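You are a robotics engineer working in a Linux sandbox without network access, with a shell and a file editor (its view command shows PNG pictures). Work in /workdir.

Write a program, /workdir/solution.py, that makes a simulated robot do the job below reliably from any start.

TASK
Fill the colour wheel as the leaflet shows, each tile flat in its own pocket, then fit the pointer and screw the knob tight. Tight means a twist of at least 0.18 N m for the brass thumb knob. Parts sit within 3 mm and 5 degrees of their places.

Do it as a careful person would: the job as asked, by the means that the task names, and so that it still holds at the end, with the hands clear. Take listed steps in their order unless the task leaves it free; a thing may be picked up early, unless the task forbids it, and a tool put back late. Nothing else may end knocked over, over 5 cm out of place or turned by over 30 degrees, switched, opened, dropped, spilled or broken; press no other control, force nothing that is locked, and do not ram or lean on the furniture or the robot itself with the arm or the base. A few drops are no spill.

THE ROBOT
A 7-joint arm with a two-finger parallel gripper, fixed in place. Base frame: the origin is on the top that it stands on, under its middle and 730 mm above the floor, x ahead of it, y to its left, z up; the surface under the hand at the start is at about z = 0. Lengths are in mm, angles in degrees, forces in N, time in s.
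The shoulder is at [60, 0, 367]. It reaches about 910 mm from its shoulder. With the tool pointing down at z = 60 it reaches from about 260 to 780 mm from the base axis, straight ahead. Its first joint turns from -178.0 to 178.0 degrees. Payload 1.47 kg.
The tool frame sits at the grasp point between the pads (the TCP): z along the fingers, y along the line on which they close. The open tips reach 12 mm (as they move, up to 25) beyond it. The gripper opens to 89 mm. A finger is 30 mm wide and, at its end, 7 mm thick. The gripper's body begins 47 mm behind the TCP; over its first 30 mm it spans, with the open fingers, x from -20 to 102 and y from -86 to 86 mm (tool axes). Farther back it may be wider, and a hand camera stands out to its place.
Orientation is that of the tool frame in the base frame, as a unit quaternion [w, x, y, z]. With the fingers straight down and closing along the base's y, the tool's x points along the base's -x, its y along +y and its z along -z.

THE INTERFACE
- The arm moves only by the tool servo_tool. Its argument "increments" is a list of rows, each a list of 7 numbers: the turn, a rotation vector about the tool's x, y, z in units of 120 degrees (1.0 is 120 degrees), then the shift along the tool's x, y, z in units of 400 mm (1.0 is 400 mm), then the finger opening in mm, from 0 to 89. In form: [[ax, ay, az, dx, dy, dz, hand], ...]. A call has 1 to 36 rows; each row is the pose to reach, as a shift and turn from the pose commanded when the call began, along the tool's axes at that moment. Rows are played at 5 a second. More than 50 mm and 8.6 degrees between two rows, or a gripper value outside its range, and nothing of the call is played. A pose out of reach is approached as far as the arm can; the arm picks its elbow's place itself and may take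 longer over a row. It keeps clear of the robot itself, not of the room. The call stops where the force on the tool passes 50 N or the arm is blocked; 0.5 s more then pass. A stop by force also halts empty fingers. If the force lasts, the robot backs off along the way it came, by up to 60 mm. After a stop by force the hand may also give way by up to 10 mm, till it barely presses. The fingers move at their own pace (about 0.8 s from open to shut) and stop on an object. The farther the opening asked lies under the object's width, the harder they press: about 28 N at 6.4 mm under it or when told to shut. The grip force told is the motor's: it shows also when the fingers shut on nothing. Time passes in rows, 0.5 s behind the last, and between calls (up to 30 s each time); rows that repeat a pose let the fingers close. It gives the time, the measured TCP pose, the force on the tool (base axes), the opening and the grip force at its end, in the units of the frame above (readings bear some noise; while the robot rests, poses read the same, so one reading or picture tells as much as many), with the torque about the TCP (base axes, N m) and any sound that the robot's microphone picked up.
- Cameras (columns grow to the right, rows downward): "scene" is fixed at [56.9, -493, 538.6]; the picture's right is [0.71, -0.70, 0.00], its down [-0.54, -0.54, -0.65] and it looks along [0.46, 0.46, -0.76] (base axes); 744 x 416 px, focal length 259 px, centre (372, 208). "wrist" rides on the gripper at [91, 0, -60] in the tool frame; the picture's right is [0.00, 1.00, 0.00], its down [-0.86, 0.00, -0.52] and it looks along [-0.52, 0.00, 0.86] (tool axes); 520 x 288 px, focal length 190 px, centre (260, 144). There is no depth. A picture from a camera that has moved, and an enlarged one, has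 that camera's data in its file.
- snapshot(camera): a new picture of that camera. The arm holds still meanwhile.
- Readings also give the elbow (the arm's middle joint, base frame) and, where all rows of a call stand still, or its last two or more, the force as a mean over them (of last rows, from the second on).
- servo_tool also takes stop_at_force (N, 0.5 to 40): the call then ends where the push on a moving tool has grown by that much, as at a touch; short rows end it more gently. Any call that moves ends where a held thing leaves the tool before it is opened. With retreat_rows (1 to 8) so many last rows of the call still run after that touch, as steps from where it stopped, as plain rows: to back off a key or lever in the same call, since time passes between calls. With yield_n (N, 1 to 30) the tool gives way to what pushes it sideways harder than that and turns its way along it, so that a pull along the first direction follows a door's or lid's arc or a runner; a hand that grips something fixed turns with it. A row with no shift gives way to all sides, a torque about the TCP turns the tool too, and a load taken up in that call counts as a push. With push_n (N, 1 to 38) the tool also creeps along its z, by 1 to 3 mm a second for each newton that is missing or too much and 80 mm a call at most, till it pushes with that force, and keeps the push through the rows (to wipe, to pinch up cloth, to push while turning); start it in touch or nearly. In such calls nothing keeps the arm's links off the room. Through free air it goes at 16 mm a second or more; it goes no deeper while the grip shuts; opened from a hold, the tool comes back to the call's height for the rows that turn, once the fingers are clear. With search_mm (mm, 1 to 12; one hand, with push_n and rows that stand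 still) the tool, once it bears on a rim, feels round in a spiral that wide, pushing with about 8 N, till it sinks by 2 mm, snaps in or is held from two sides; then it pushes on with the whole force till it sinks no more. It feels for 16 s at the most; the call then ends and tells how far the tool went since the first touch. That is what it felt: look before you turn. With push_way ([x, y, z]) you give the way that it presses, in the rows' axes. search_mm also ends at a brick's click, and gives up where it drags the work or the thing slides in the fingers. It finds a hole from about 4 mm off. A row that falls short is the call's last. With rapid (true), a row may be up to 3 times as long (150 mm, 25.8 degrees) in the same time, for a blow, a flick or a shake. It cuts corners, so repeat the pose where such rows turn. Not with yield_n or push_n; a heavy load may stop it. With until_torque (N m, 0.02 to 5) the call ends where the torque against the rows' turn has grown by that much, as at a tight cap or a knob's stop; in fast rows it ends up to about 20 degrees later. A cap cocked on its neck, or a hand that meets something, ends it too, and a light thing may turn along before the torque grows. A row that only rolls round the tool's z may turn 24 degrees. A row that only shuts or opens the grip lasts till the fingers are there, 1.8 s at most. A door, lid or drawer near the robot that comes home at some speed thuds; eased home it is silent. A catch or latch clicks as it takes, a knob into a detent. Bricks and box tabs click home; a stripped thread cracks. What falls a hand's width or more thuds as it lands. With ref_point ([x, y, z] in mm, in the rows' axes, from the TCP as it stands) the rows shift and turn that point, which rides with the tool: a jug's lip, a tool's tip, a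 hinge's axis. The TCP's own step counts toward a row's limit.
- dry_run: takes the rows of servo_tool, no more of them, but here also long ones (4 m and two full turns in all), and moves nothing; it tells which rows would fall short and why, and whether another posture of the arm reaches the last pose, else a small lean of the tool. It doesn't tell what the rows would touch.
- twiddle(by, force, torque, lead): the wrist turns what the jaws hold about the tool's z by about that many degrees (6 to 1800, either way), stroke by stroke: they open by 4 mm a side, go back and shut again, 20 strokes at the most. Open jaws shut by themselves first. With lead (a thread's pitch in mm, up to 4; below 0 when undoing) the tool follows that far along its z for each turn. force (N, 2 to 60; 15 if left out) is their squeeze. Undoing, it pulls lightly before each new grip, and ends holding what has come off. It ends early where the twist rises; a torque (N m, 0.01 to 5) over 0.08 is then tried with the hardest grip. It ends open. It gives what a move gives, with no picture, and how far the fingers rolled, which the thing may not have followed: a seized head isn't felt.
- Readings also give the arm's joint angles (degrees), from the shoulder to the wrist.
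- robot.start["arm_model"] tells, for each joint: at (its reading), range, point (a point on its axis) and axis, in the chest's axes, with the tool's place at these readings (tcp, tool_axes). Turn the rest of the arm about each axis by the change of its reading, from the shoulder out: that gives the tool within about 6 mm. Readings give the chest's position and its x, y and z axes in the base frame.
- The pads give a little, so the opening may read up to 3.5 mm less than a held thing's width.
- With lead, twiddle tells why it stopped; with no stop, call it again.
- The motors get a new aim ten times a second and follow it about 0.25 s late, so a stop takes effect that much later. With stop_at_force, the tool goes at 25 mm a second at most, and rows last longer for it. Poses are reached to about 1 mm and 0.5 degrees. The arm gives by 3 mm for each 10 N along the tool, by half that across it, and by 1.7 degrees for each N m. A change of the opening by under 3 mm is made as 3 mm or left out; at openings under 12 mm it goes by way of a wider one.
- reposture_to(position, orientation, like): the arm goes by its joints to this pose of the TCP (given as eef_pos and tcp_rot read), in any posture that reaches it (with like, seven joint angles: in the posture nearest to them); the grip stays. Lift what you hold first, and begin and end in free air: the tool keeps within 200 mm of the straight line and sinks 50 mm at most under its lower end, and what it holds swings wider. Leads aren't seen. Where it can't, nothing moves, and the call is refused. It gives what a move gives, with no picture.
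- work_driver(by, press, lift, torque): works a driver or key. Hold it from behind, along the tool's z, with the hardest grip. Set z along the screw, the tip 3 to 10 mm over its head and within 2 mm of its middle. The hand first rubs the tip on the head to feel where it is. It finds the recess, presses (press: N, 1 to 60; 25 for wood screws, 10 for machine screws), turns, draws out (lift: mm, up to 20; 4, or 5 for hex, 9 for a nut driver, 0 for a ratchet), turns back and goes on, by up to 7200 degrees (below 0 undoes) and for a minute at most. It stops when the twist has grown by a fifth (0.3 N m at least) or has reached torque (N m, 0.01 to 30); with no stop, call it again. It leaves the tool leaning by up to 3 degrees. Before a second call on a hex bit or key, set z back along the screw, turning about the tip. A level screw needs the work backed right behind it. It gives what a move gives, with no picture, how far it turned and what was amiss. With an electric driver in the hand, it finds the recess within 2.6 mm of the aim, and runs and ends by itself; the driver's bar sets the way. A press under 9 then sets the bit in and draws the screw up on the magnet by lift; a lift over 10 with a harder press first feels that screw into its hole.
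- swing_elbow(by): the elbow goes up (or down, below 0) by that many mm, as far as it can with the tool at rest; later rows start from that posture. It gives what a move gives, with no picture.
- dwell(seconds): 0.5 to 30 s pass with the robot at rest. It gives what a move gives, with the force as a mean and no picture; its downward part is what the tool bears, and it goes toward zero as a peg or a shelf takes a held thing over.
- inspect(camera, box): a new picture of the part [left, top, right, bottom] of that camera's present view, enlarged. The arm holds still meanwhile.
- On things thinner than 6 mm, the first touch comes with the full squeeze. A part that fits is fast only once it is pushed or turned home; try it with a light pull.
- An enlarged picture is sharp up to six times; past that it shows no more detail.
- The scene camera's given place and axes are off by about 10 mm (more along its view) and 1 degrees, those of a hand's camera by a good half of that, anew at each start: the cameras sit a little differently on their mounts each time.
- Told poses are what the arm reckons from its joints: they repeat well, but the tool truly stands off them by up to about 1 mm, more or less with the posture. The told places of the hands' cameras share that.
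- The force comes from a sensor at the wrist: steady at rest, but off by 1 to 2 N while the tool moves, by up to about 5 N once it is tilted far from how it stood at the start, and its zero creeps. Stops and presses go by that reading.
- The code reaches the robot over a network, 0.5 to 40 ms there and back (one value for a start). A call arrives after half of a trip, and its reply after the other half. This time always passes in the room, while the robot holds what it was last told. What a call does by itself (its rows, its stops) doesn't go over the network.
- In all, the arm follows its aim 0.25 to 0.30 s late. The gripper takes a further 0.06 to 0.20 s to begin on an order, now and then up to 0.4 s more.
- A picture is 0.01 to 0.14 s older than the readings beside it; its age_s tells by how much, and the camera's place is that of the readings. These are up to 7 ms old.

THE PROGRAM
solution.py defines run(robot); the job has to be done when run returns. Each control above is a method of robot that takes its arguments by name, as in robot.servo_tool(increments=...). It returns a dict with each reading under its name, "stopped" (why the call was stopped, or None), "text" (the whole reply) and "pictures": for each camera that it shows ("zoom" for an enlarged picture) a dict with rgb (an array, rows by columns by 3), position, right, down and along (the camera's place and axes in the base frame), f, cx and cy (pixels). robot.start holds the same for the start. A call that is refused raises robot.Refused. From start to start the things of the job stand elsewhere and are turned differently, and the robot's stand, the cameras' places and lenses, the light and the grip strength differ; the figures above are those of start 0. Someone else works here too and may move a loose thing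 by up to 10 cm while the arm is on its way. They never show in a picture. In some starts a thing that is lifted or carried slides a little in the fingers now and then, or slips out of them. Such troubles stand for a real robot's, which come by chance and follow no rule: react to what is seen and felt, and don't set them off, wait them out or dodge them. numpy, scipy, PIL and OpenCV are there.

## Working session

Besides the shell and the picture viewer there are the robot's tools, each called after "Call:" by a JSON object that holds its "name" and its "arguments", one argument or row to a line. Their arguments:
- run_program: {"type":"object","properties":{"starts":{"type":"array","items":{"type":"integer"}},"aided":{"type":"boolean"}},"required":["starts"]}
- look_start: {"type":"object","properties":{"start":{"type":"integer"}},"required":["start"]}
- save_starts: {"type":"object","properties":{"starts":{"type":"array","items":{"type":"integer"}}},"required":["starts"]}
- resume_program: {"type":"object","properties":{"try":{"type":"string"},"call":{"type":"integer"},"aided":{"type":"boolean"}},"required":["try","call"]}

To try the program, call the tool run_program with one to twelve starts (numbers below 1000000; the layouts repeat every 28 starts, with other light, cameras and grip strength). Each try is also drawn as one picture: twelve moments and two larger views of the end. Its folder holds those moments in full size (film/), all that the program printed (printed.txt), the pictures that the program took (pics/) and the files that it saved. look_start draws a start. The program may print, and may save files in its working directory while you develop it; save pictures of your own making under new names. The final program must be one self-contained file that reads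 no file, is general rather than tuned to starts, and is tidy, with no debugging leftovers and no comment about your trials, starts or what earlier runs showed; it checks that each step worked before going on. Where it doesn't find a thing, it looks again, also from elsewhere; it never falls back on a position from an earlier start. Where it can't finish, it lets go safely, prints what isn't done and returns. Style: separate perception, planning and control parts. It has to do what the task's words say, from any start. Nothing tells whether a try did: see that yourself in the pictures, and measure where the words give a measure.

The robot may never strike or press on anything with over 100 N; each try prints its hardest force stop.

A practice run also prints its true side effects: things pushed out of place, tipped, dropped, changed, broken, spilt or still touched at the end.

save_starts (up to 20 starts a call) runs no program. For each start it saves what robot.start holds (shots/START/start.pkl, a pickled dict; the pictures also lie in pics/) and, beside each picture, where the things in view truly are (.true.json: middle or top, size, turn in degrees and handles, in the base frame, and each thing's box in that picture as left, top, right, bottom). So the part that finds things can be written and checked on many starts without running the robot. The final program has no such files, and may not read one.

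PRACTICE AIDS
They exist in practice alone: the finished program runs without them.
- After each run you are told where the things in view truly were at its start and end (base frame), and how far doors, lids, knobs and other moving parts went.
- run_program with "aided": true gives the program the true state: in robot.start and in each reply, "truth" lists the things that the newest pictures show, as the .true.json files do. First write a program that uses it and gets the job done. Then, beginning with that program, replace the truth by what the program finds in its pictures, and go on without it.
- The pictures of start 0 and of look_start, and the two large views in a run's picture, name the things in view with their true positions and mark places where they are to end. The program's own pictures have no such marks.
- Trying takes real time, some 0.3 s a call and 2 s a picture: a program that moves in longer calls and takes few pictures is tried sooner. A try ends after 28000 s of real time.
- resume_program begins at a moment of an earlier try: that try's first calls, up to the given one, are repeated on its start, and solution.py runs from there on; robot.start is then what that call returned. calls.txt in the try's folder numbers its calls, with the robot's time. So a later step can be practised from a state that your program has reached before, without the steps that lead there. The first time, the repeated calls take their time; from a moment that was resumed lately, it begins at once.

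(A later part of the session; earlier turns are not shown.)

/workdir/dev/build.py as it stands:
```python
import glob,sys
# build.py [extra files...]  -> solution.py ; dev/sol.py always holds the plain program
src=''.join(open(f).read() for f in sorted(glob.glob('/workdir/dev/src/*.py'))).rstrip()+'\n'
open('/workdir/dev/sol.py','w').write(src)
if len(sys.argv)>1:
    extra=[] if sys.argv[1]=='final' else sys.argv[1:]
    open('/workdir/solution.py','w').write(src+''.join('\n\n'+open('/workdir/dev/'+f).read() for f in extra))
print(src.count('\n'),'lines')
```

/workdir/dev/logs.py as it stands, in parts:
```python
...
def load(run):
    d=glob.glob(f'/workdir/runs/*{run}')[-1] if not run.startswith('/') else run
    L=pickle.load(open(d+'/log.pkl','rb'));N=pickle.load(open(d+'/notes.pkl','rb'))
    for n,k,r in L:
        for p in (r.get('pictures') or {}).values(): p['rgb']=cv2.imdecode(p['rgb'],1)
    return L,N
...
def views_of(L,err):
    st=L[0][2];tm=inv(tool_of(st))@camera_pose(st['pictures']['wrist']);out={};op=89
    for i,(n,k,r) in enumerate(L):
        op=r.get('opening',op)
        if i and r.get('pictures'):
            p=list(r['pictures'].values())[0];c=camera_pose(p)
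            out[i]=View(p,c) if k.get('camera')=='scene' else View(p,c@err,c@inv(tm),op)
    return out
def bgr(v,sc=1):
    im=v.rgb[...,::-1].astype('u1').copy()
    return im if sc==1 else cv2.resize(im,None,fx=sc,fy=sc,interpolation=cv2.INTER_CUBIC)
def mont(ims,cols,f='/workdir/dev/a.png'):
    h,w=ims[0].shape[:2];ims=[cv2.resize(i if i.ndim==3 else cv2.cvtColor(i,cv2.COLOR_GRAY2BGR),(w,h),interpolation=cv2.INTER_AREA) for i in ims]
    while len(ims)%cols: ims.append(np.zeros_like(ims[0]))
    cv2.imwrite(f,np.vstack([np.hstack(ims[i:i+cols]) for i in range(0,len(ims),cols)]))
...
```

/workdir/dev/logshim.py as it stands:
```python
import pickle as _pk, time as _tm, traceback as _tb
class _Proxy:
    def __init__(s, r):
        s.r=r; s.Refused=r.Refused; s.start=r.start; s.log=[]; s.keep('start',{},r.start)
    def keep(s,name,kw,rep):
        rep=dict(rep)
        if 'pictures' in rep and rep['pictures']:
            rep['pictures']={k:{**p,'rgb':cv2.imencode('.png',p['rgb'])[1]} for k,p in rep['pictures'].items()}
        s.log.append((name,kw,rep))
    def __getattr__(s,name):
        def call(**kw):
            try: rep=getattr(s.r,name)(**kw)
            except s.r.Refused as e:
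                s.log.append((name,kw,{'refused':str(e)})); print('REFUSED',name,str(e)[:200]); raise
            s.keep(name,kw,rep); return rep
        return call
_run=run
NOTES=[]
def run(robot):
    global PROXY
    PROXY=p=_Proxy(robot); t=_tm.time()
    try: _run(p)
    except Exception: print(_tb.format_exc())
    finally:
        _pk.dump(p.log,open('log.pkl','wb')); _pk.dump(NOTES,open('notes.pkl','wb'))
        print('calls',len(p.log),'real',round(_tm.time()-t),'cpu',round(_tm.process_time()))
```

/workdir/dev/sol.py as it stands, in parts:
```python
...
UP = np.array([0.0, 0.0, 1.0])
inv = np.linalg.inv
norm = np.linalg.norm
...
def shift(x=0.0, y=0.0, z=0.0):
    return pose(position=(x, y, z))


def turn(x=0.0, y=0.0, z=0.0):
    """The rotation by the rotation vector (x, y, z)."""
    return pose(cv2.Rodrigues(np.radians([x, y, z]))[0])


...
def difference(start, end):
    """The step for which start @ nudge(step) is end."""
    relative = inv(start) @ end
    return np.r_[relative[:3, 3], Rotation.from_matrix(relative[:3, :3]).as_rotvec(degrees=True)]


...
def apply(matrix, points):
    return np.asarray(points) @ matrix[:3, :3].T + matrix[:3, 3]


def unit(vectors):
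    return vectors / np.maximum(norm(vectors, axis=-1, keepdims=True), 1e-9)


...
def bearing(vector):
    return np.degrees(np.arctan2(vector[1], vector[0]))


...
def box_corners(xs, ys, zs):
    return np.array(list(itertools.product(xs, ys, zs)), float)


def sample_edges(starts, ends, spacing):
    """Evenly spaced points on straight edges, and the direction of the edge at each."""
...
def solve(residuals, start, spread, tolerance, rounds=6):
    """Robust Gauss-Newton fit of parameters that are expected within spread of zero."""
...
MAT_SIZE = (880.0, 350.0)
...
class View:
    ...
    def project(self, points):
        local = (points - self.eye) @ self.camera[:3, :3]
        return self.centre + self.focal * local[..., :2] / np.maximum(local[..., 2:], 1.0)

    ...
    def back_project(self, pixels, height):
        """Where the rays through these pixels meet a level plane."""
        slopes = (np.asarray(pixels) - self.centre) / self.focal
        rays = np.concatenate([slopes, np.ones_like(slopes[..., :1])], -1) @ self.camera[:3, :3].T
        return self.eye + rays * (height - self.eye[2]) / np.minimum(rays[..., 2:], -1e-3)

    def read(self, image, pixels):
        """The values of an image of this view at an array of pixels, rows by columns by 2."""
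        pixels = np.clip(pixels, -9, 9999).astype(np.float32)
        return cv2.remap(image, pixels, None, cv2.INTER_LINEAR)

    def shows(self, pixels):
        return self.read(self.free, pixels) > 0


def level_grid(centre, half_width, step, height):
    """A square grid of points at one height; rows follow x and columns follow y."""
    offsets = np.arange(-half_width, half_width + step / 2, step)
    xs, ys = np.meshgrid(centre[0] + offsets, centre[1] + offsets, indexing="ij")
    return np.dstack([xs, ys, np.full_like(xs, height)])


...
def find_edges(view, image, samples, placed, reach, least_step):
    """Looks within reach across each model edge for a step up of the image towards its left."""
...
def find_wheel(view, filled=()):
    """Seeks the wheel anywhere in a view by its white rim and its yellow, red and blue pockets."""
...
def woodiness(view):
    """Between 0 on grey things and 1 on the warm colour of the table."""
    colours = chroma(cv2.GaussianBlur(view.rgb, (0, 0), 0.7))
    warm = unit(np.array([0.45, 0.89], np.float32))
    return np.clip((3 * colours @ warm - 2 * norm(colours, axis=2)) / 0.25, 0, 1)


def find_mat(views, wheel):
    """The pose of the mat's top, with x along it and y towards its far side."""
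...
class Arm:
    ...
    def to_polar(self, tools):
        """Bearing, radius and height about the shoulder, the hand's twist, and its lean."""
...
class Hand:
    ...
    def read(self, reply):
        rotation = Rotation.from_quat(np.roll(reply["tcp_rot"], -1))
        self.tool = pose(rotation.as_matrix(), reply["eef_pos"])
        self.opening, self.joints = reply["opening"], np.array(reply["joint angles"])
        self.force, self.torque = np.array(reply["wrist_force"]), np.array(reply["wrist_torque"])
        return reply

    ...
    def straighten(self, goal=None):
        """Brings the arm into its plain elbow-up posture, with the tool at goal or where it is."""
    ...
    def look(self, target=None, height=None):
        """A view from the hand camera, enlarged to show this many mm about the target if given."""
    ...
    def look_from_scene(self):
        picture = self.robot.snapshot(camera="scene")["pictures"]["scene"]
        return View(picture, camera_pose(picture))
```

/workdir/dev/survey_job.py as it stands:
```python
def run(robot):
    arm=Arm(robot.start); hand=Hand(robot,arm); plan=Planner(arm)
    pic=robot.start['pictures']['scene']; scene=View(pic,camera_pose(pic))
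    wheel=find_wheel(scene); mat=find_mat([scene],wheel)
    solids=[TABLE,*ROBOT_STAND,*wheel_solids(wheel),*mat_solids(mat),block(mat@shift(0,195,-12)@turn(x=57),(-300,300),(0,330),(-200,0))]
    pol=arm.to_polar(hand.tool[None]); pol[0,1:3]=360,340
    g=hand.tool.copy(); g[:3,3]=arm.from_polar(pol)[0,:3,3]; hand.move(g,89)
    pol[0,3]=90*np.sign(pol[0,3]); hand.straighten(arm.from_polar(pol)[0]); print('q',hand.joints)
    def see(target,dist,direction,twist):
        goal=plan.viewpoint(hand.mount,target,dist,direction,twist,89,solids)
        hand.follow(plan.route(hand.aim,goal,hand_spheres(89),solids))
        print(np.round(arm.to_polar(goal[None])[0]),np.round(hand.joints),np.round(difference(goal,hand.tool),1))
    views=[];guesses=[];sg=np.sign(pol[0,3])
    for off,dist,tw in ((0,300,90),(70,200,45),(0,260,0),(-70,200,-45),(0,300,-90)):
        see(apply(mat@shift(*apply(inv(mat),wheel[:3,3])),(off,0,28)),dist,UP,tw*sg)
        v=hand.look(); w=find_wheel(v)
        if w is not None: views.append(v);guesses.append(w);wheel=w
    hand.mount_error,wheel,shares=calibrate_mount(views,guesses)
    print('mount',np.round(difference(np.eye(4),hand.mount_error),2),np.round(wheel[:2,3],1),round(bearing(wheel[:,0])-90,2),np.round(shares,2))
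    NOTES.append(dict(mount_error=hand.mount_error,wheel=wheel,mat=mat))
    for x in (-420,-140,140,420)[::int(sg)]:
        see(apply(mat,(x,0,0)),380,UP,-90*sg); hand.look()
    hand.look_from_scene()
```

View /workdir/dev/a.png

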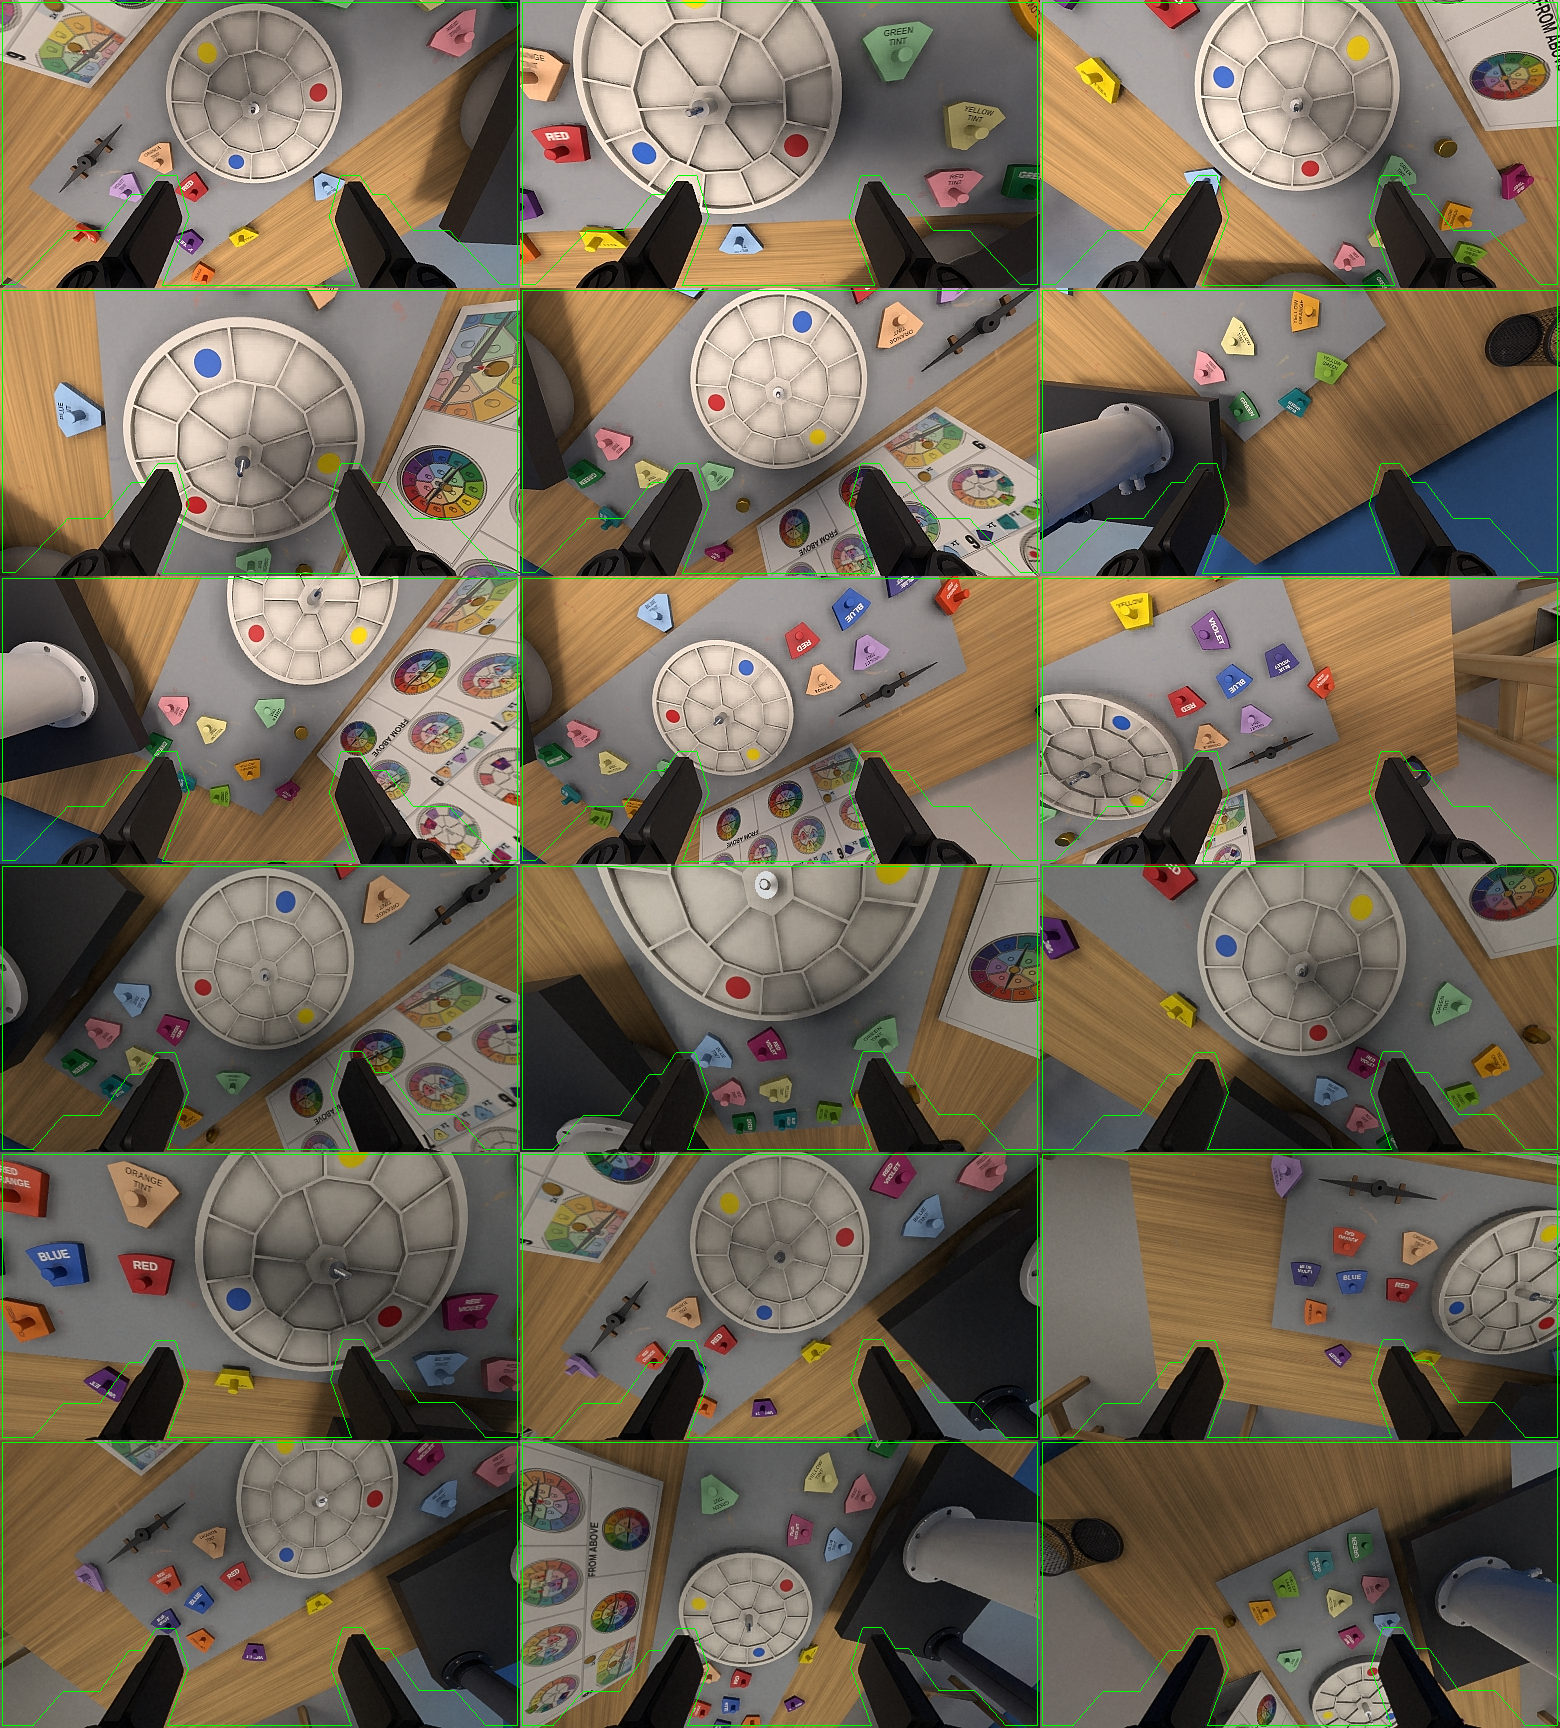

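```bash
cd /workdir; python - <<'E'
p='dev/survey_job.py';s=open(p).read()
s=s.replace("        print(np.round(arm.to_polar(goal[None])[0]),np.round(hand.joints),np.round(difference(goal,hand.tool),1))\n","        if abs(hand.joints[2])>30: hand.straighten(goal)\n")
s=s.replace("; print('q',hand.joints)","")
s=s.replace("(70,200,45),(0,260,0),(-70,200,-45)","(50,200,45),(0,260,0),(-50,200,-45)")
s=s.replace("    hand.look_from_scene()","""    see(apply(mat,(-380*sg,-200,0)),380,UP,0); hand.look()
    hand.look_from_scene()""")
open(p,'w').write(s)
E
python dev/build.py survey_job.py logshim.py
```

```text
789 lines
```

Call:
{"name": "run_program", "arguments": {
  "starts": [27,1,6,11,12,15,20,8]
}}

```text
start 27: the program ran to its end; ended at 44 s after 26 calls; force stops 0; side effects: none; picture: runs/014_start27/film.png
truly, at the start (base frame, mm): colour wheel base middle [470.0, 32.0, 51.0], turned -135.0 degrees; yellow tile middle [527.0, 391.0, 13.0], turned 39.0 degrees; yellow orange tile middle [311.0, -337.0, 25.0], turned 146.0 degrees; orange tile middle [613.0, 453.0, 20.0], turned 79.0 degrees; red orange tile middle [806.0, 367.0, 13.0], turned 13.0 degrees; red tile middle [656.0, 128.0, 25.0], turned -113.0 degrees; red violet tile middle [329.0, -245.0, 25.0], turned -115.0 degrees; violet tile middle [426.0, 263.0, 19.0], turned 51.0 degrees; blue violet tile middle [738.0, 308.0, 25.0], turned 22.0 degrees; blue tile middle [658.0, 264.0, 25.0], turned -46.0 degrees; blue green tile middle [152.0, -240.0, 25.0], turned -62.0 degrees; green tile middle [111.0, -155.0, 25.0], turned -145.0 degrees; yellow green tile middle [218.0, -363.0, 20.0], turned -140.0 degrees; yellow tint tile middle [234.0, -143.0, 25.0], turned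 -148.0 degrees; orange tint tile middle [858.0, 282.0, 21.0], turned 138.0 degrees; red tint tile middle [176.0, -84.0, 25.0], turned -135.0 degrees
truly, at the end (base frame, mm): colour wheel base middle [470.0, 32.0, 51.0], turned -135.0 degrees; yellow tile middle [527.0, 391.0, 13.0], turned 39.0 degrees; yellow orange tile middle [311.0, -337.0, 25.0], turned 146.0 degrees; orange tile middle [613.0, 453.0, 20.0], turned 79.0 degrees; red orange tile middle [806.0, 367.0, 13.0], turned 13.0 degrees; red tile middle [656.0, 128.0, 25.0], turned -113.0 degrees; red violet tile middle [329.0, -245.0, 25.0], turned -115.0 degrees; violet tile middle [426.0, 263.0, 19.0], turned 51.0 degrees; blue violet tile middle [738.0, 308.0, 25.0], turned 22.0 degrees; blue tile middle [658.0, 264.0, 25.0], turned -46.0 degrees; blue green tile middle [152.0, -240.0, 25.0], turned -62.0 degrees; green tile middle [111.0, -155.0, 25.0], turned -145.0 degrees; yellow green tile middle [218.0, -363.0, 20.0], turned -140.0 degrees; yellow tint tile middle [234.0, -143.0, 25.0], turned -148.0 degrees; orange tint tile middle [858.0, 282.0, 21.0], turned 138.0 degrees; red tint tile middle [176.0, -84.0, 25.0], turned -135.0 degrees
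mount [ 2.    0.58  0.04 -0.17 -0.2  -0.03] [470.3  32.5] -134.8 [0.92 0.94 0.96 0.97 0.95]
calls 27 real 46 cpu 6

start 1: the program ran to its end; ended at 37 s after 22 calls; force stops 0; side effects: none; picture: runs/014_start1/film.png
truly, at the start (base frame, mm): colour wheel base middle [310.0, 55.0, 51.0], turned -90.0 degrees; yellow tile middle [177.0, 361.0, 25.0], turned -162.0 degrees; yellow orange tile middle [355.0, -236.0, 25.0], turned -97.0 degrees; orange tile middle [90.0, 410.0, 13.0], turned 134.0 degrees; red orange tile middle [355.0, 440.0, 25.0], turned -90.0 degrees; red tile middle [271.0, 250.0, 25.0], turned -88.0 degrees; red violet tile middle [428.0, -177.0, 25.0], turned -173.0 degrees; violet tile middle [122.0, 254.0, 21.0], turned -47.0 degrees; blue violet tile middle [355.0, 533.0, 13.0], turned -9.0 degrees; blue tile middle [271.0, 347.0, 25.0], turned -76.0 degrees; blue green tile middle [458.0, -316.0, 25.0], turned 82.0 degrees; green tile middle [188.0, -331.0, 25.0], turned -99.0 degrees; yellow green tile middle [283.0, -398.0, 21.0], turned -115.0 degrees; yellow tint tile middle [267.0, -235.0, 25.0], turned -103.0 degrees; orange tint tile middle [350.0, 250.0, 25.0], turned -103.0 degrees; red tint tile middle [184.0, -235.0, 25.0], turned -90.0 degrees
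truly, at the end (base frame, mm): colour wheel base middle [310.0, 55.0, 51.0], turned -90.0 degrees; yellow tile middle [177.0, 361.0, 25.0], turned -162.0 degrees; yellow orange tile middle [355.0, -236.0, 25.0], turned -97.0 degrees; orange tile middle [90.0, 410.0, 13.0], turned 134.0 degrees; red orange tile middle [355.0, 440.0, 25.0], turned -90.0 degrees; red tile middle [271.0, 250.0, 25.0], turned -88.0 degrees; red violet tile middle [428.0, -177.0, 25.0], turned -173.0 degrees; violet tile middle [122.0, 254.0, 21.0], turned -47.0 degrees; blue violet tile middle [355.0, 533.0, 13.0], turned -9.0 degrees; blue tile middle [271.0, 347.0, 25.0], turned -76.0 degrees; blue green tile middle [458.0, -316.0, 25.0], turned 82.0 degrees; yellow tint tile middle [267.0, -235.0, 25.0], turned -103.0 degrees; orange tint tile middle [350.0, 250.0, 25.0], turned -103.0 degrees; violet tint tile middle [350.0, 345.0, 25.0], turned -91.0 degrees; blue tint tile middle [184.0, -139.0, 25.0], turned -78.0 degrees; green tint tile middle [317.0, -144.0, 25.0], turned 8.0 degrees
mount [ 2.24  3.59 -6.93 -0.39  0.73  0.28] [309.6  55.3] -90.09 [0.96 0.96 0.95 0.96 0.95]
Traceback (most recent call last):
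  File "solution.py", line 839, in run
    try: _run(p)
         ~~~~^^^
  File "solution.py", line 814, in run
    see(apply(mat,(-380*sg,-200,0)),380,UP,0); hand.look()
    ~~~^^^^^^^^^^^^^^^^^^^^^^^^^^^^^^^^^^^^^^
  File "solution.py", line 802, in see
    hand.follow(plan.route(hand.aim,goal,hand_spheres(89),solids))
                ~~~~~~~~~~^^^^^^^^^^^^^^^^^^^^^^^^^^^^^^^^^^^^^^^
  File "solution.py", line 665, in route
    raise Setback(f"no clear way to {np.round(goal[:3, 3])}")
<run_path>.Setback: no clear way to [ 127. -370.  299.]

calls 23 real 40 cpu 6

start 6: the program ran to its end; ended at 43 s after 27 calls; force stops 0; side effects: none; picture: runs/014_start6/film.png
truly, at the start (base frame, mm): colour wheel base middle [310.0, 255.0, 51.0], turned -90.0 degrees; yellow tile middle [103.0, 665.0, 18.0], turned -151.0 degrees; yellow orange tile middle [407.0, 19.0, 25.0], turned 30.0 degrees; orange tile middle [155.0, 574.0, 25.0], turned -64.0 degrees; red orange tile middle [262.0, 739.0, 13.0], turned 36.0 degrees; red tile middle [271.0, 450.0, 25.0], turned -88.0 degrees; red violet tile middle [271.0, 62.0, 25.0], turned -76.0 degrees; violet tile middle [125.0, 249.0, 21.0], turned 79.0 degrees; blue violet tile middle [364.0, 707.0, 21.0], turned -17.0 degrees; blue tile middle [271.0, 547.0, 25.0], turned -76.0 degrees; blue green tile middle [271.0, -131.0, 25.0], turned -98.0 degrees; green tile middle [188.0, -131.0, 25.0], turned -99.0 degrees; yellow green tile middle [365.0, -142.0, 25.0], turned 2.0 degrees; yellow tint tile middle [266.0, -35.0, 25.0], turned -103.0 degrees; orange tint tile middle [350.0, 450.0, 25.0], turned -103.0 degrees; red tint tile middle [184.0, -35.0, 25.0], turned -90.0 degrees
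truly, at the end (base frame, mm): colour wheel base middle [310.0, 255.0, 51.0], turned -90.0 degrees; yellow tile middle [103.0, 665.0, 18.0], turned -151.0 degrees; yellow orange tile middle [407.0, 19.0, 25.0], turned 30.0 degrees; orange tile middle [155.0, 574.0, 25.0], turned -64.0 degrees; red orange tile middle [262.0, 739.0, 13.0], turned 36.0 degrees; red tile middle [271.0, 450.0, 25.0], turned -88.0 degrees; red violet tile middle [271.0, 62.0, 25.0], turned -76.0 degrees; violet tile middle [125.0, 249.0, 21.0], turned 79.0 degrees; blue violet tile middle [364.0, 707.0, 21.0], turned -17.0 degrees; blue tile middle [271.0, 547.0, 25.0], turned -76.0 degrees; blue green tile middle [271.0, -131.0, 25.0], turned -98.0 degrees; green tile middle [188.0, -131.0, 25.0], turned -99.0 degrees; yellow green tile middle [365.0, -142.0, 25.0], turned 2.0 degrees; yellow tint tile middle [266.0, -35.0, 25.0], turned -103.0 degrees; orange tint tile middle [350.0, 450.0, 25.0], turned -103.0 degrees; red tint tile middle [184.0, -35.0, 25.0], turned -90.0 degrees
mount [ 0.99  0.2  -5.91  0.67  0.18  0.28] [310.2 255.5] -89.89 [0.97 0.98 0.97 0.96 0.95]
calls 28 real 41 cpu 4

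start 11: the program ran to its end; ended at 44 s after 26 calls; force stops 0; side effects: none; picture: runs/014_start11/film.png
truly, at the start (base frame, mm): colour wheel base middle [310.0, 155.0, 51.0], turned -90.0 degrees; yellow tile middle [88.0, 322.0, 13.0], turned 110.0 degrees; yellow orange tile middle [450.0, -74.0, 25.0], turned -137.0 degrees; orange tile middle [189.0, 437.0, 25.0], turned 21.0 degrees; red orange tile middle [279.0, 636.0, 13.0], turned -67.0 degrees; red tile middle [419.0, 601.0, 23.0], turned 16.0 degrees; red violet tile middle [271.0, -38.0, 25.0], turned -76.0 degrees; violet tile middle [96.0, 498.0, 13.0], turned 139.0 degrees; blue violet tile middle [297.0, 539.0, 25.0], turned -11.0 degrees; blue tile middle [273.0, 456.0, 25.0], turned 67.0 degrees; blue green tile middle [355.0, -166.0, 25.0], turned -30.0 degrees; green tile middle [188.0, -231.0, 25.0], turned -99.0 degrees; yellow green tile middle [500.0, -174.0, 20.0], turned 128.0 degrees; yellow tint tile middle [266.0, -135.0, 25.0], turned -103.0 degrees; orange tint tile middle [350.0, 350.0, 25.0], turned -103.0 degrees; red tint tile middle [184.0, -135.0, 25.0], turned -90.0 degrees
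truly, at the end (base frame, mm): colour wheel base middle [310.0, 155.0, 51.0], turned -90.0 degrees; yellow tile middle [88.0, 322.0, 13.0], turned 110.0 degrees; yellow orange tile middle [450.0, -74.0, 25.0], turned -137.0 degrees; orange tile middle [189.0, 437.0, 25.0], turned 21.0 degrees; red orange tile middle [279.0, 636.0, 13.0], turned -67.0 degrees; red tile middle [419.0, 601.0, 23.0], turned 16.0 degrees; red violet tile middle [271.0, -38.0, 25.0], turned -76.0 degrees; violet tile middle [96.0, 498.0, 13.0], turned 139.0 degrees; blue violet tile middle [297.0, 539.0, 25.0], turned -11.0 degrees; blue tile middle [273.0, 456.0, 25.0], turned 67.0 degrees; blue green tile middle [355.0, -166.0, 25.0], turned -30.0 degrees; green tile middle [188.0, -231.0, 25.0], turned -99.0 degrees; yellow green tile middle [500.0, -174.0, 20.0], turned 128.0 degrees; yellow tint tile middle [266.0, -135.0, 25.0], turned -103.0 degrees; orange tint tile middle [350.0, 350.0, 25.0], turned -103.0 degrees; red tint tile middle [184.0, -135.0, 25.0], turned -90.0 degrees
mount [  1.12   4.13 -13.28   0.3    0.12   0.54] [310.9 155.1] -90.28 [0.96 0.95 0.97 0.94]
calls 27 real 45 cpu 6

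start 12: the program ran to its end; ended at 45 s after 27 calls; force stops 0; side effects: none; picture: runs/014_start12/film.png
truly, at the start (base frame, mm): colour wheel base middle [310.0, 255.0, 51.0], turned -90.0 degrees; yellow tile middle [103.0, 346.0, 13.0], turned 27.0 degrees; yellow orange tile middle [456.0, -118.0, 25.0], turned -117.0 degrees; orange tile middle [91.0, 598.0, 13.0], turned -67.0 degrees; red orange tile middle [305.0, 732.0, 13.0], turned -70.0 degrees; red tile middle [271.0, 450.0, 25.0], turned -88.0 degrees; red violet tile middle [271.0, 62.0, 25.0], turned -76.0 degrees; violet tile middle [88.0, 475.0, 13.0], turned -178.0 degrees; blue violet tile middle [271.0, 641.0, 25.0], turned -87.0 degrees; blue tile middle [271.0, 547.0, 25.0], turned -76.0 degrees; blue green tile middle [368.0, -159.0, 25.0], turned -64.0 degrees; green tile middle [188.0, -131.0, 25.0], turned -99.0 degrees; yellow green tile middle [363.0, -49.0, 25.0], turned -149.0 degrees; yellow tint tile middle [266.0, -35.0, 25.0], turned -103.0 degrees; orange tint tile middle [350.0, 450.0, 25.0], turned -103.0 degrees; red tint tile middle [184.0, -35.0, 25.0], turned -90.0 degrees
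truly, at the end (base frame, mm): colour wheel base middle [310.0, 255.0, 51.0], turned -90.0 degrees; yellow tile middle [103.0, 346.0, 13.0], turned 27.0 degrees; yellow orange tile middle [456.0, -118.0, 25.0], turned -117.0 degrees; orange tile middle [91.0, 598.0, 13.0], turned -67.0 degrees; red orange tile middle [305.0, 732.0, 13.0], turned -70.0 degrees; red tile middle [271.0, 450.0, 25.0], turned -88.0 degrees; red violet tile middle [271.0, 62.0, 25.0], turned -76.0 degrees; violet tile middle [88.0, 475.0, 13.0], turned -178.0 degrees; blue violet tile middle [271.0, 641.0, 25.0], turned -87.0 degrees; blue tile middle [271.0, 547.0, 25.0], turned -76.0 degrees; blue green tile middle [368.0, -159.0, 25.0], turned -64.0 degrees; green tile middle [188.0, -131.0, 25.0], turned -99.0 degrees; yellow green tile middle [363.0, -49.0, 25.0], turned -149.0 degrees; yellow tint tile middle [266.0, -35.0, 25.0], turned -103.0 degrees; orange tint tile middle [350.0, 450.0, 25.0], turned -103.0 degrees; red tint tile middle [184.0, -35.0, 25.0], turned -90.0 degrees
mount [-3.41 -2.46  1.77 -0.23 -0.36  0.07] [310.  254.2] -89.86 [0.95 0.99 0.97 0.96 0.95]
calls 28 real 43 cpu 4

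start 15: the program ran to its end; ended at 43 s after 25 calls; force stops 0; side effects: none; picture: runs/014_start15/film.png
truly, at the start (base frame, mm): colour wheel base middle [435.0, -4.0, 51.0], turned -135.0 degrees; yellow tile middle [482.0, 222.0, 25.0], turned -55.0 degrees; yellow orange tile middle [295.0, -336.0, 25.0], turned -171.0 degrees; orange tile middle [566.0, 425.0, 13.0], turned 76.0 degrees; red orange tile middle [699.0, 201.0, 25.0], turned 33.0 degrees; red tile middle [545.0, 162.0, 25.0], turned -134.0 degrees; red violet tile middle [239.0, -259.0, 25.0], turned -178.0 degrees; violet tile middle [361.0, 212.0, 18.0], turned 88.0 degrees; blue violet tile middle [680.0, 297.0, 25.0], turned -132.0 degrees; blue tile middle [613.0, 230.0, 25.0], turned -121.0 degrees; blue green tile middle [139.0, -349.0, 21.0], turned -156.0 degrees; yellow green tile middle [204.0, -409.0, 21.0], turned -39.0 degrees; yellow tint tile middle [199.0, -178.0, 25.0], turned -148.0 degrees; orange tint tile middle [628.0, 123.0, 25.0], turned -112.0 degrees; red tint tile middle [301.0, 150.0, 13.0], turned 98.0 degrees; violet tint tile middle [793.0, 326.0, 13.0], turned 123.0 degrees
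truly, at the end (base frame, mm): colour wheel base middle [435.0, -4.0, 51.0], turned -135.0 degrees; yellow tile middle [482.0, 222.0, 25.0], turned -55.0 degrees; yellow orange tile middle [295.0, -336.0, 25.0], turned -171.0 degrees; orange tile middle [566.0, 425.0, 13.0], turned 76.0 degrees; red orange tile middle [699.0, 201.0, 25.0], turned 33.0 degrees; red tile middle [545.0, 162.0, 25.0], turned -134.0 degrees; red violet tile middle [239.0, -259.0, 25.0], turned -178.0 degrees; violet tile middle [361.0, 212.0, 18.0], turned 88.0 degrees; blue violet tile middle [680.0, 297.0, 25.0], turned -132.0 degrees; blue tile middle [613.0, 230.0, 25.0], turned -121.0 degrees; blue green tile middle [139.0, -349.0, 21.0], turned -156.0 degrees; green tile middle [75.0, -190.0, 25.0], turned -145.0 degrees; yellow green tile middle [204.0, -409.0, 21.0], turned -39.0 degrees; yellow tint tile middle [199.0, -178.0, 25.0], turned -148.0 degrees; orange tint tile middle [628.0, 123.0, 25.0], turned -112.0 degrees; red tint tile middle [301.0, 150.0, 13.0], turned 98.0 degrees
mount [-0.79 -0.94  6.37  0.35  0.24  0.06] [435.   -3.7] -135.17 [0.98 0.96 0.96 0.97]
calls 26 real 46 cpu 6

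start 20: the program ran to its end; ended at 44 s after 25 calls; force stops 0; side effects: none; picture: runs/014_start20/film.png
truly, at the start (base frame, mm): colour wheel base middle [310.0, -345.0, 51.0], turned -90.0 degrees; yellow tile middle [180.0, 37.0, 25.0], turned 67.0 degrees; yellow orange tile middle [492.0, -650.0, 23.0], turned -10.0 degrees; orange tile middle [191.0, -159.0, 25.0], turned -18.0 degrees; red orange tile middle [361.0, 18.0, 25.0], turned 177.0 degrees; red tile middle [271.0, -150.0, 25.0], turned -88.0 degrees; red violet tile middle [363.0, -659.0, 25.0], turned -81.0 degrees; violet tile middle [115.0, -349.0, 20.0], turned -179.0 degrees; blue violet tile middle [264.0, 127.0, 17.0], turned -108.0 degrees; blue tile middle [271.0, -53.0, 25.0], turned -76.0 degrees; blue green tile middle [283.0, -769.0, 25.0], turned 117.0 degrees; green tile middle [188.0, -731.0, 25.0], turned -99.0 degrees; yellow green tile middle [404.0, -751.0, 25.0], turned 60.0 degrees; yellow tint tile middle [267.0, -635.0, 25.0], turned -103.0 degrees; orange tint tile middle [366.0, -121.0, 25.0], turned 122.0 degrees; red tint tile middle [184.0, -635.0, 25.0], turned -90.0 degrees
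truly, at the end (base frame, mm): colour wheel base middle [310.0, -345.0, 51.0], turned -90.0 degrees; yellow tile middle [180.0, 37.0, 25.0], turned 67.0 degrees; yellow orange tile middle [492.0, -650.0, 23.0], turned -10.0 degrees; orange tile middle [191.0, -159.0, 25.0], turned -18.0 degrees; red orange tile middle [361.0, 18.0, 25.0], turned 177.0 degrees; red tile middle [271.0, -150.0, 25.0], turned -88.0 degrees; red violet tile middle [363.0, -659.0, 25.0], turned -81.0 degrees; violet tile middle [115.0, -349.0, 20.0], turned -179.0 degrees; blue violet tile middle [264.0, 127.0, 17.0], turned -108.0 degrees; blue tile middle [271.0, -53.0, 25.0], turned -76.0 degrees; blue green tile middle [283.0, -769.0, 25.0], turned 117.0 degrees; green tile middle [188.0, -731.0, 25.0], turned -99.0 degrees; yellow green tile middle [404.0, -751.0, 25.0], turned 60.0 degrees; yellow tint tile middle [267.0, -635.0, 25.0], turned -103.0 degrees; orange tint tile middle [366.0, -121.0, 25.0], turned 122.0 degrees; red tint tile middle [184.0, -635.0, 25.0], turned -90.0 degrees
mount [-2.47  3.98 -9.6  -0.14 -0.61  0.6 ] [ 310.5 -346. ] -90.27 [0.83 0.94 0.94 0.97 0.88]
calls 26 real 42 cpu 5

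start 8: the program ran to its end; ended at 35 s after 23 calls; force stops 0; side effects: none; picture: runs/014_start8/film.png
truly, at the start (base frame, mm): colour wheel base middle [358.0, -78.0, 51.0], turned -135.0 degrees; yellow tile middle [556.0, 308.0, 25.0], turned -137.0 degrees; yellow orange tile middle [145.0, -311.0, 25.0], turned -105.0 degrees; orange tile middle [464.0, 329.0, 13.0], turned -101.0 degrees; red orange tile middle [717.0, 239.0, 13.0], turned 137.0 degrees; red tile middle [468.0, 87.0, 25.0], turned -134.0 degrees; red violet tile middle [193.0, -187.0, 25.0], turned -121.0 degrees; violet tile middle [370.0, 194.0, 22.0], turned -150.0 degrees; blue violet tile middle [615.0, 228.0, 25.0], turned 131.0 degrees; blue tile middle [537.0, 155.0, 25.0], turned -121.0 degrees; blue green tile middle [14.0, -369.0, 22.0], turned 134.0 degrees; green tile middle [-2.0, -264.0, 25.0], turned -145.0 degrees; yellow green tile middle [105.0, -426.0, 25.0], turned 94.0 degrees; yellow tint tile middle [243.0, -436.0, 25.0], turned -24.0 degrees; orange tint tile middle [524.0, 30.0, 25.0], turned -148.0 degrees; red tint tile middle [63.0, -193.0, 25.0], turned -135.0 degrees
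truly, at the end (base frame, mm): colour wheel base middle [358.0, -78.0, 51.0], turned -135.0 degrees; yellow tile middle [556.0, 308.0, 25.0], turned -137.0 degrees; yellow orange tile middle [145.0, -311.0, 25.0], turned -105.0 degrees; red orange tile middle [717.0, 239.0, 13.0], turned 137.0 degrees; red tile middle [468.0, 87.0, 25.0], turned -134.0 degrees; red violet tile middle [193.0, -187.0, 25.0], turned -121.0 degrees; violet tile middle [370.0, 194.0, 22.0], turned -150.0 degrees; blue violet tile middle [615.0, 228.0, 25.0], turned 131.0 degrees; blue tile middle [537.0, 155.0, 25.0], turned -121.0 degrees; blue green tile middle [14.0, -369.0, 22.0], turned 134.0 degrees; green tile middle [-2.0, -264.0, 25.0], turned -145.0 degrees; yellow green tile middle [105.0, -426.0, 25.0], turned 94.0 degrees; yellow tint tile middle [243.0, -436.0, 25.0], turned -24.0 degrees; orange tint tile middle [524.0, 30.0, 25.0], turned -148.0 degrees; red tint tile middle [63.0, -193.0, 25.0], turned -135.0 degrees; violet tint tile middle [608.0, 108.0, 25.0], turned 64.0 degrees
mount [-3.69  0.17  0.3  -0.11 -0.39 -0.31] [356.8 -77.7] -135.13 [0.94 1.   0.93 0.97 0.92]
Traceback (most recent call last):
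  File "solution.py", line 839, in run
    try: _run(p)
         ~~~~^^^
  File "solution.py", line 814, in run
    see(apply(mat,(-380*sg,-200,0)),380,UP,0); hand.look()
    ~~~^^^^^^^^^^^^^^^^^^^^^^^^^^^^^^^^^^^^^^
  File "solution.py", line 802, in see
    hand.follow(plan.route(hand.aim,goal,hand_spheres(89),solids))
                ~~~~~~~~~~^^^^^^^^^^^^^^^^^^^^^^^^^^^^^^^^^^^^^^^
  File "solution.py", line 665, in route
    raise Setback(f"no clear way to {np.round(goal[:3, 3])}")
<run_path>.Setback: no clear way to [430. 288. 310.]

calls 24 real 39 cpu 6
```

```bash
cd /workdir; cat > dev/t2.py <<'E'
import sys;sys.path.insert(0,'dev')
from logs import *
RUNS=['013_start9','013_start24']+[f'014_start{s}' for s in (27,1,6,11,12,15,20,8)]
if __name__=='__main__':
  ims=[]
  for r in RUNS:
    L,N=load(r);V=[v for v in views_of(L,N[0]['mount_error']).values() if v.tool is not None];w=N[0]['wheel']
    t=time.time() if 0 else 0
    for i,v in enumerate(V[:5]):
        if find_wheel(v) is None: ims.append(bgr(v));print('nowheel',r,i)
    mat=find_mat(V,w);images=[woodiness(v) for v in V];out=[]
    C=box_corners((-0.5,0.5),(-0.5,0.5),(0,))[[0,1,3,2]]*(*MAT_SIZE,0)
    for k in range(4):
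        P,D=sample_edges(C[k:k+1],np.roll(C,-1,0)[k:k+1],5);n=np.cross(UP,D[0]);e=[]
        for v,im in zip(V,images):
            E=find_edges(v,im,(P,D),mat,25,.2)
            e+=list((apply(inv(mat),v.back_project(E.pixels,12))-C[k])@n)
        out.append(np.median(e))
    print(r,np.round(mat[:2,3]),round(bearing(mat[:,1]),1),np.array(out),MAT_SIZE[0]+out[0]+out[2],MAT_SIZE[1]+out[1]+out[3])
  mont(ims,3)
E
python dev/t2.py
```

```text
013_start9 [471.  31.] -44.9 [-0.86 -0.67 -0.49 -0.85] 878.651114549349 348.47787090944774
013_start24 [311. 255.] -0.1 [-0.42 -0.72 -1.91 -0.76] 877.6693167649958 348.5228608601399
014_start27 [470.  32.] -44.9 [1.82 0.4  1.08 0.43] 882.8965951193286 350.83805130366517
014_start1 [309.  56.] 0.1 [-0.26  0.21 -0.5   0.09] 879.2394409712304 350.29990992070486
014_start6 [310. 255.] -0.0 [-0.74 -0.54 -1.79 -0.55] 877.4721551888771 348.908670491404
014_start11 [311. 155.] -0.2 [0.43 0.58 1.51 0.69] 881.9373521495947 351.2702453029864
014_start12 [310. 254.] -0.0 [-0.75 -0.89 -1.42 -0.54] 877.8283916736614 348.57256370901194
014_start15 [434.  -4.] -45.1 [0.86 0.37 0.98 0.45] 881.835785219492 350.82204157605554
014_start20 [ 311. -347.] -0.1 [ 0.89 -0.01  0.73  0.06] 881.6171382061483 350.04921043928795
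014_start8 [356. -78.] -45.1 [-0.81 -0.6  -0.34 -0.68] 878.8513759608672 348.7285379508593Traceback (most recent call last):
  File "/workdir/dev/t2.py", line 20, in <module>
    mont(ims,3)
    ~~~~^^^^^^^
  File "/workdir/dev/logs.py", line 24, in mont
    h,w=ims[0].shape[:2];ims=[cv2.resize(i if i.ndim==3 else cv2.cvtColor(i,cv2.COLOR_GRAY2BGR),(w,h),interpolation=cv2.INTER_AREA) for i in ims]
        ~~~^^^
IndexError: list index out of range
```

View /workdir/dev/a.png

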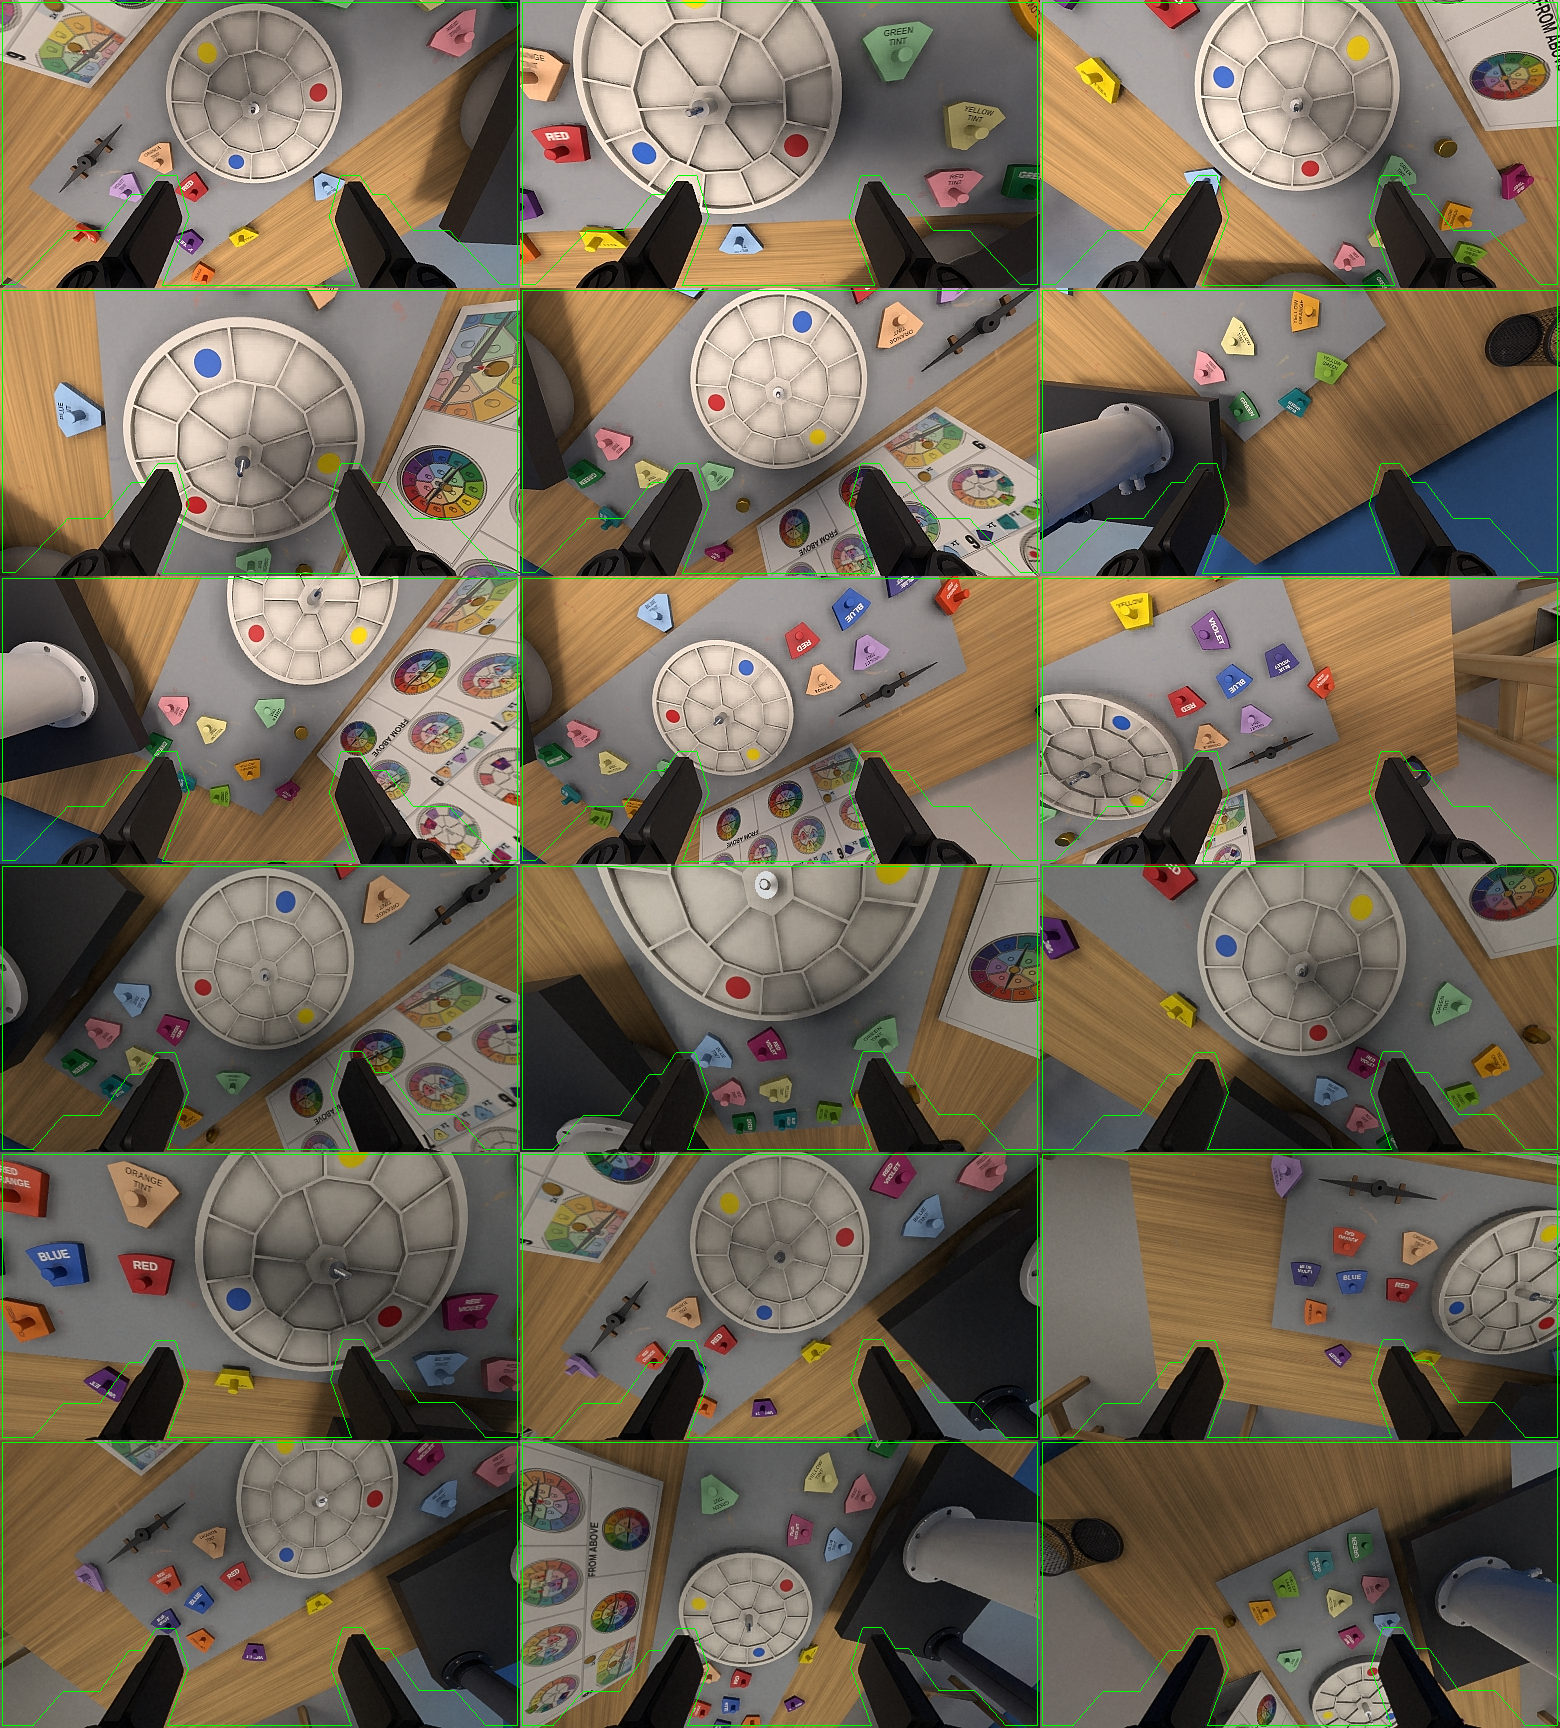

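```bash
cd /workdir; cat > dev/t3.py <<'E'
import sys;sys.path.insert(0,'dev')
from logs import *
from t2 import RUNS
sift=cv2.SIFT_create();ims=[]
for r in RUNS:
    L,N=load(r);V=[v for v in views_of(L,N[0]['mount_error']).values() if v.tool is not None];mat=find_mat(V,N[0]['wheel'])
    F=[sift.detectAndCompute(cv2.cvtColor(v.rgb.astype('u1'),cv2.COLOR_RGB2GRAY),v.free) for v in V];P=[]
    for a,b in itertools.combinations(range(len(V)),2):
        for m in cv2.BFMatcher(crossCheck=True).match(F[a][1],F[b][1]):
            ra=unit(V[a].back_project(np.array(F[a][0][m.queryIdx].pt),0)-V[a].eye);rb=unit(V[b].back_project(np.array(F[b][0][m.trainIdx].pt),0)-V[b].eye)
            t=np.linalg.lstsq(np.c_[ra,-rb],V[b].eye-V[a].eye,rcond=None)[0];pa,pb=V[a].eye+ra*t[0],V[b].eye+rb*t[1]
            if norm(pa-pb)<2 and t.min()>50 and m.distance<250: P.append((pa+pb)/2)
    P=apply(inv(mat),np.array(P));P=P[(P[:,1]>190)&(P[:,2]>5)&(abs(P[:,0])<300)]
    x=solve(lambda x:apply(inv(shift(0,205+x[0],-12)@turn(z=x[2])@turn(x=57+x[1])),P)[:,2],np.zeros(3),(50,20,10),2,30)
    T=mat@shift(0,205+x[0],-12)@turn(z=x[2])@turn(x=57+x[1]);print(r,len(P),x+(205,57,0))
    g=level_grid((0,150),300,1.5,0)[:,::-1].transpose(1,0,2)[70:330];W=apply(T,g);acc=0;n=0
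    for v in V:
        px=v.project(W);s=v.shows(px)[...,None]*1.;acc=acc+v.read(v.rgb,px)*s;n=n+s
    im=(acc/np.maximum(n,1))[...,::-1].astype('u1').copy();cv2.line(im,(200,0),(200,300),(0,0,255));cv2.line(im,(0,230),(400,230),(0,0,255));ims.append(im)
mont(ims,4)
E
python dev/t3.py
```

```text
013_start9 101 [192.07  59.55  -1.62]
013_start24 62 [199.9   60.31  -0.02]
014_start27 163 [194.37  59.75  -0.04]
014_start1 124 [195.43  59.18   1.11]
014_start6 119 [194.52  60.1    0.22]
014_start11 63 [194.52  59.23   0.56]
014_start12 122 [193.58  59.84   0.34]
014_start15 132 [194.64  60.05  -1.4 ]
014_start20 124 [194.02  60.02  -0.1 ]
014_start8 73 [189.07  60.    -0.35]
```

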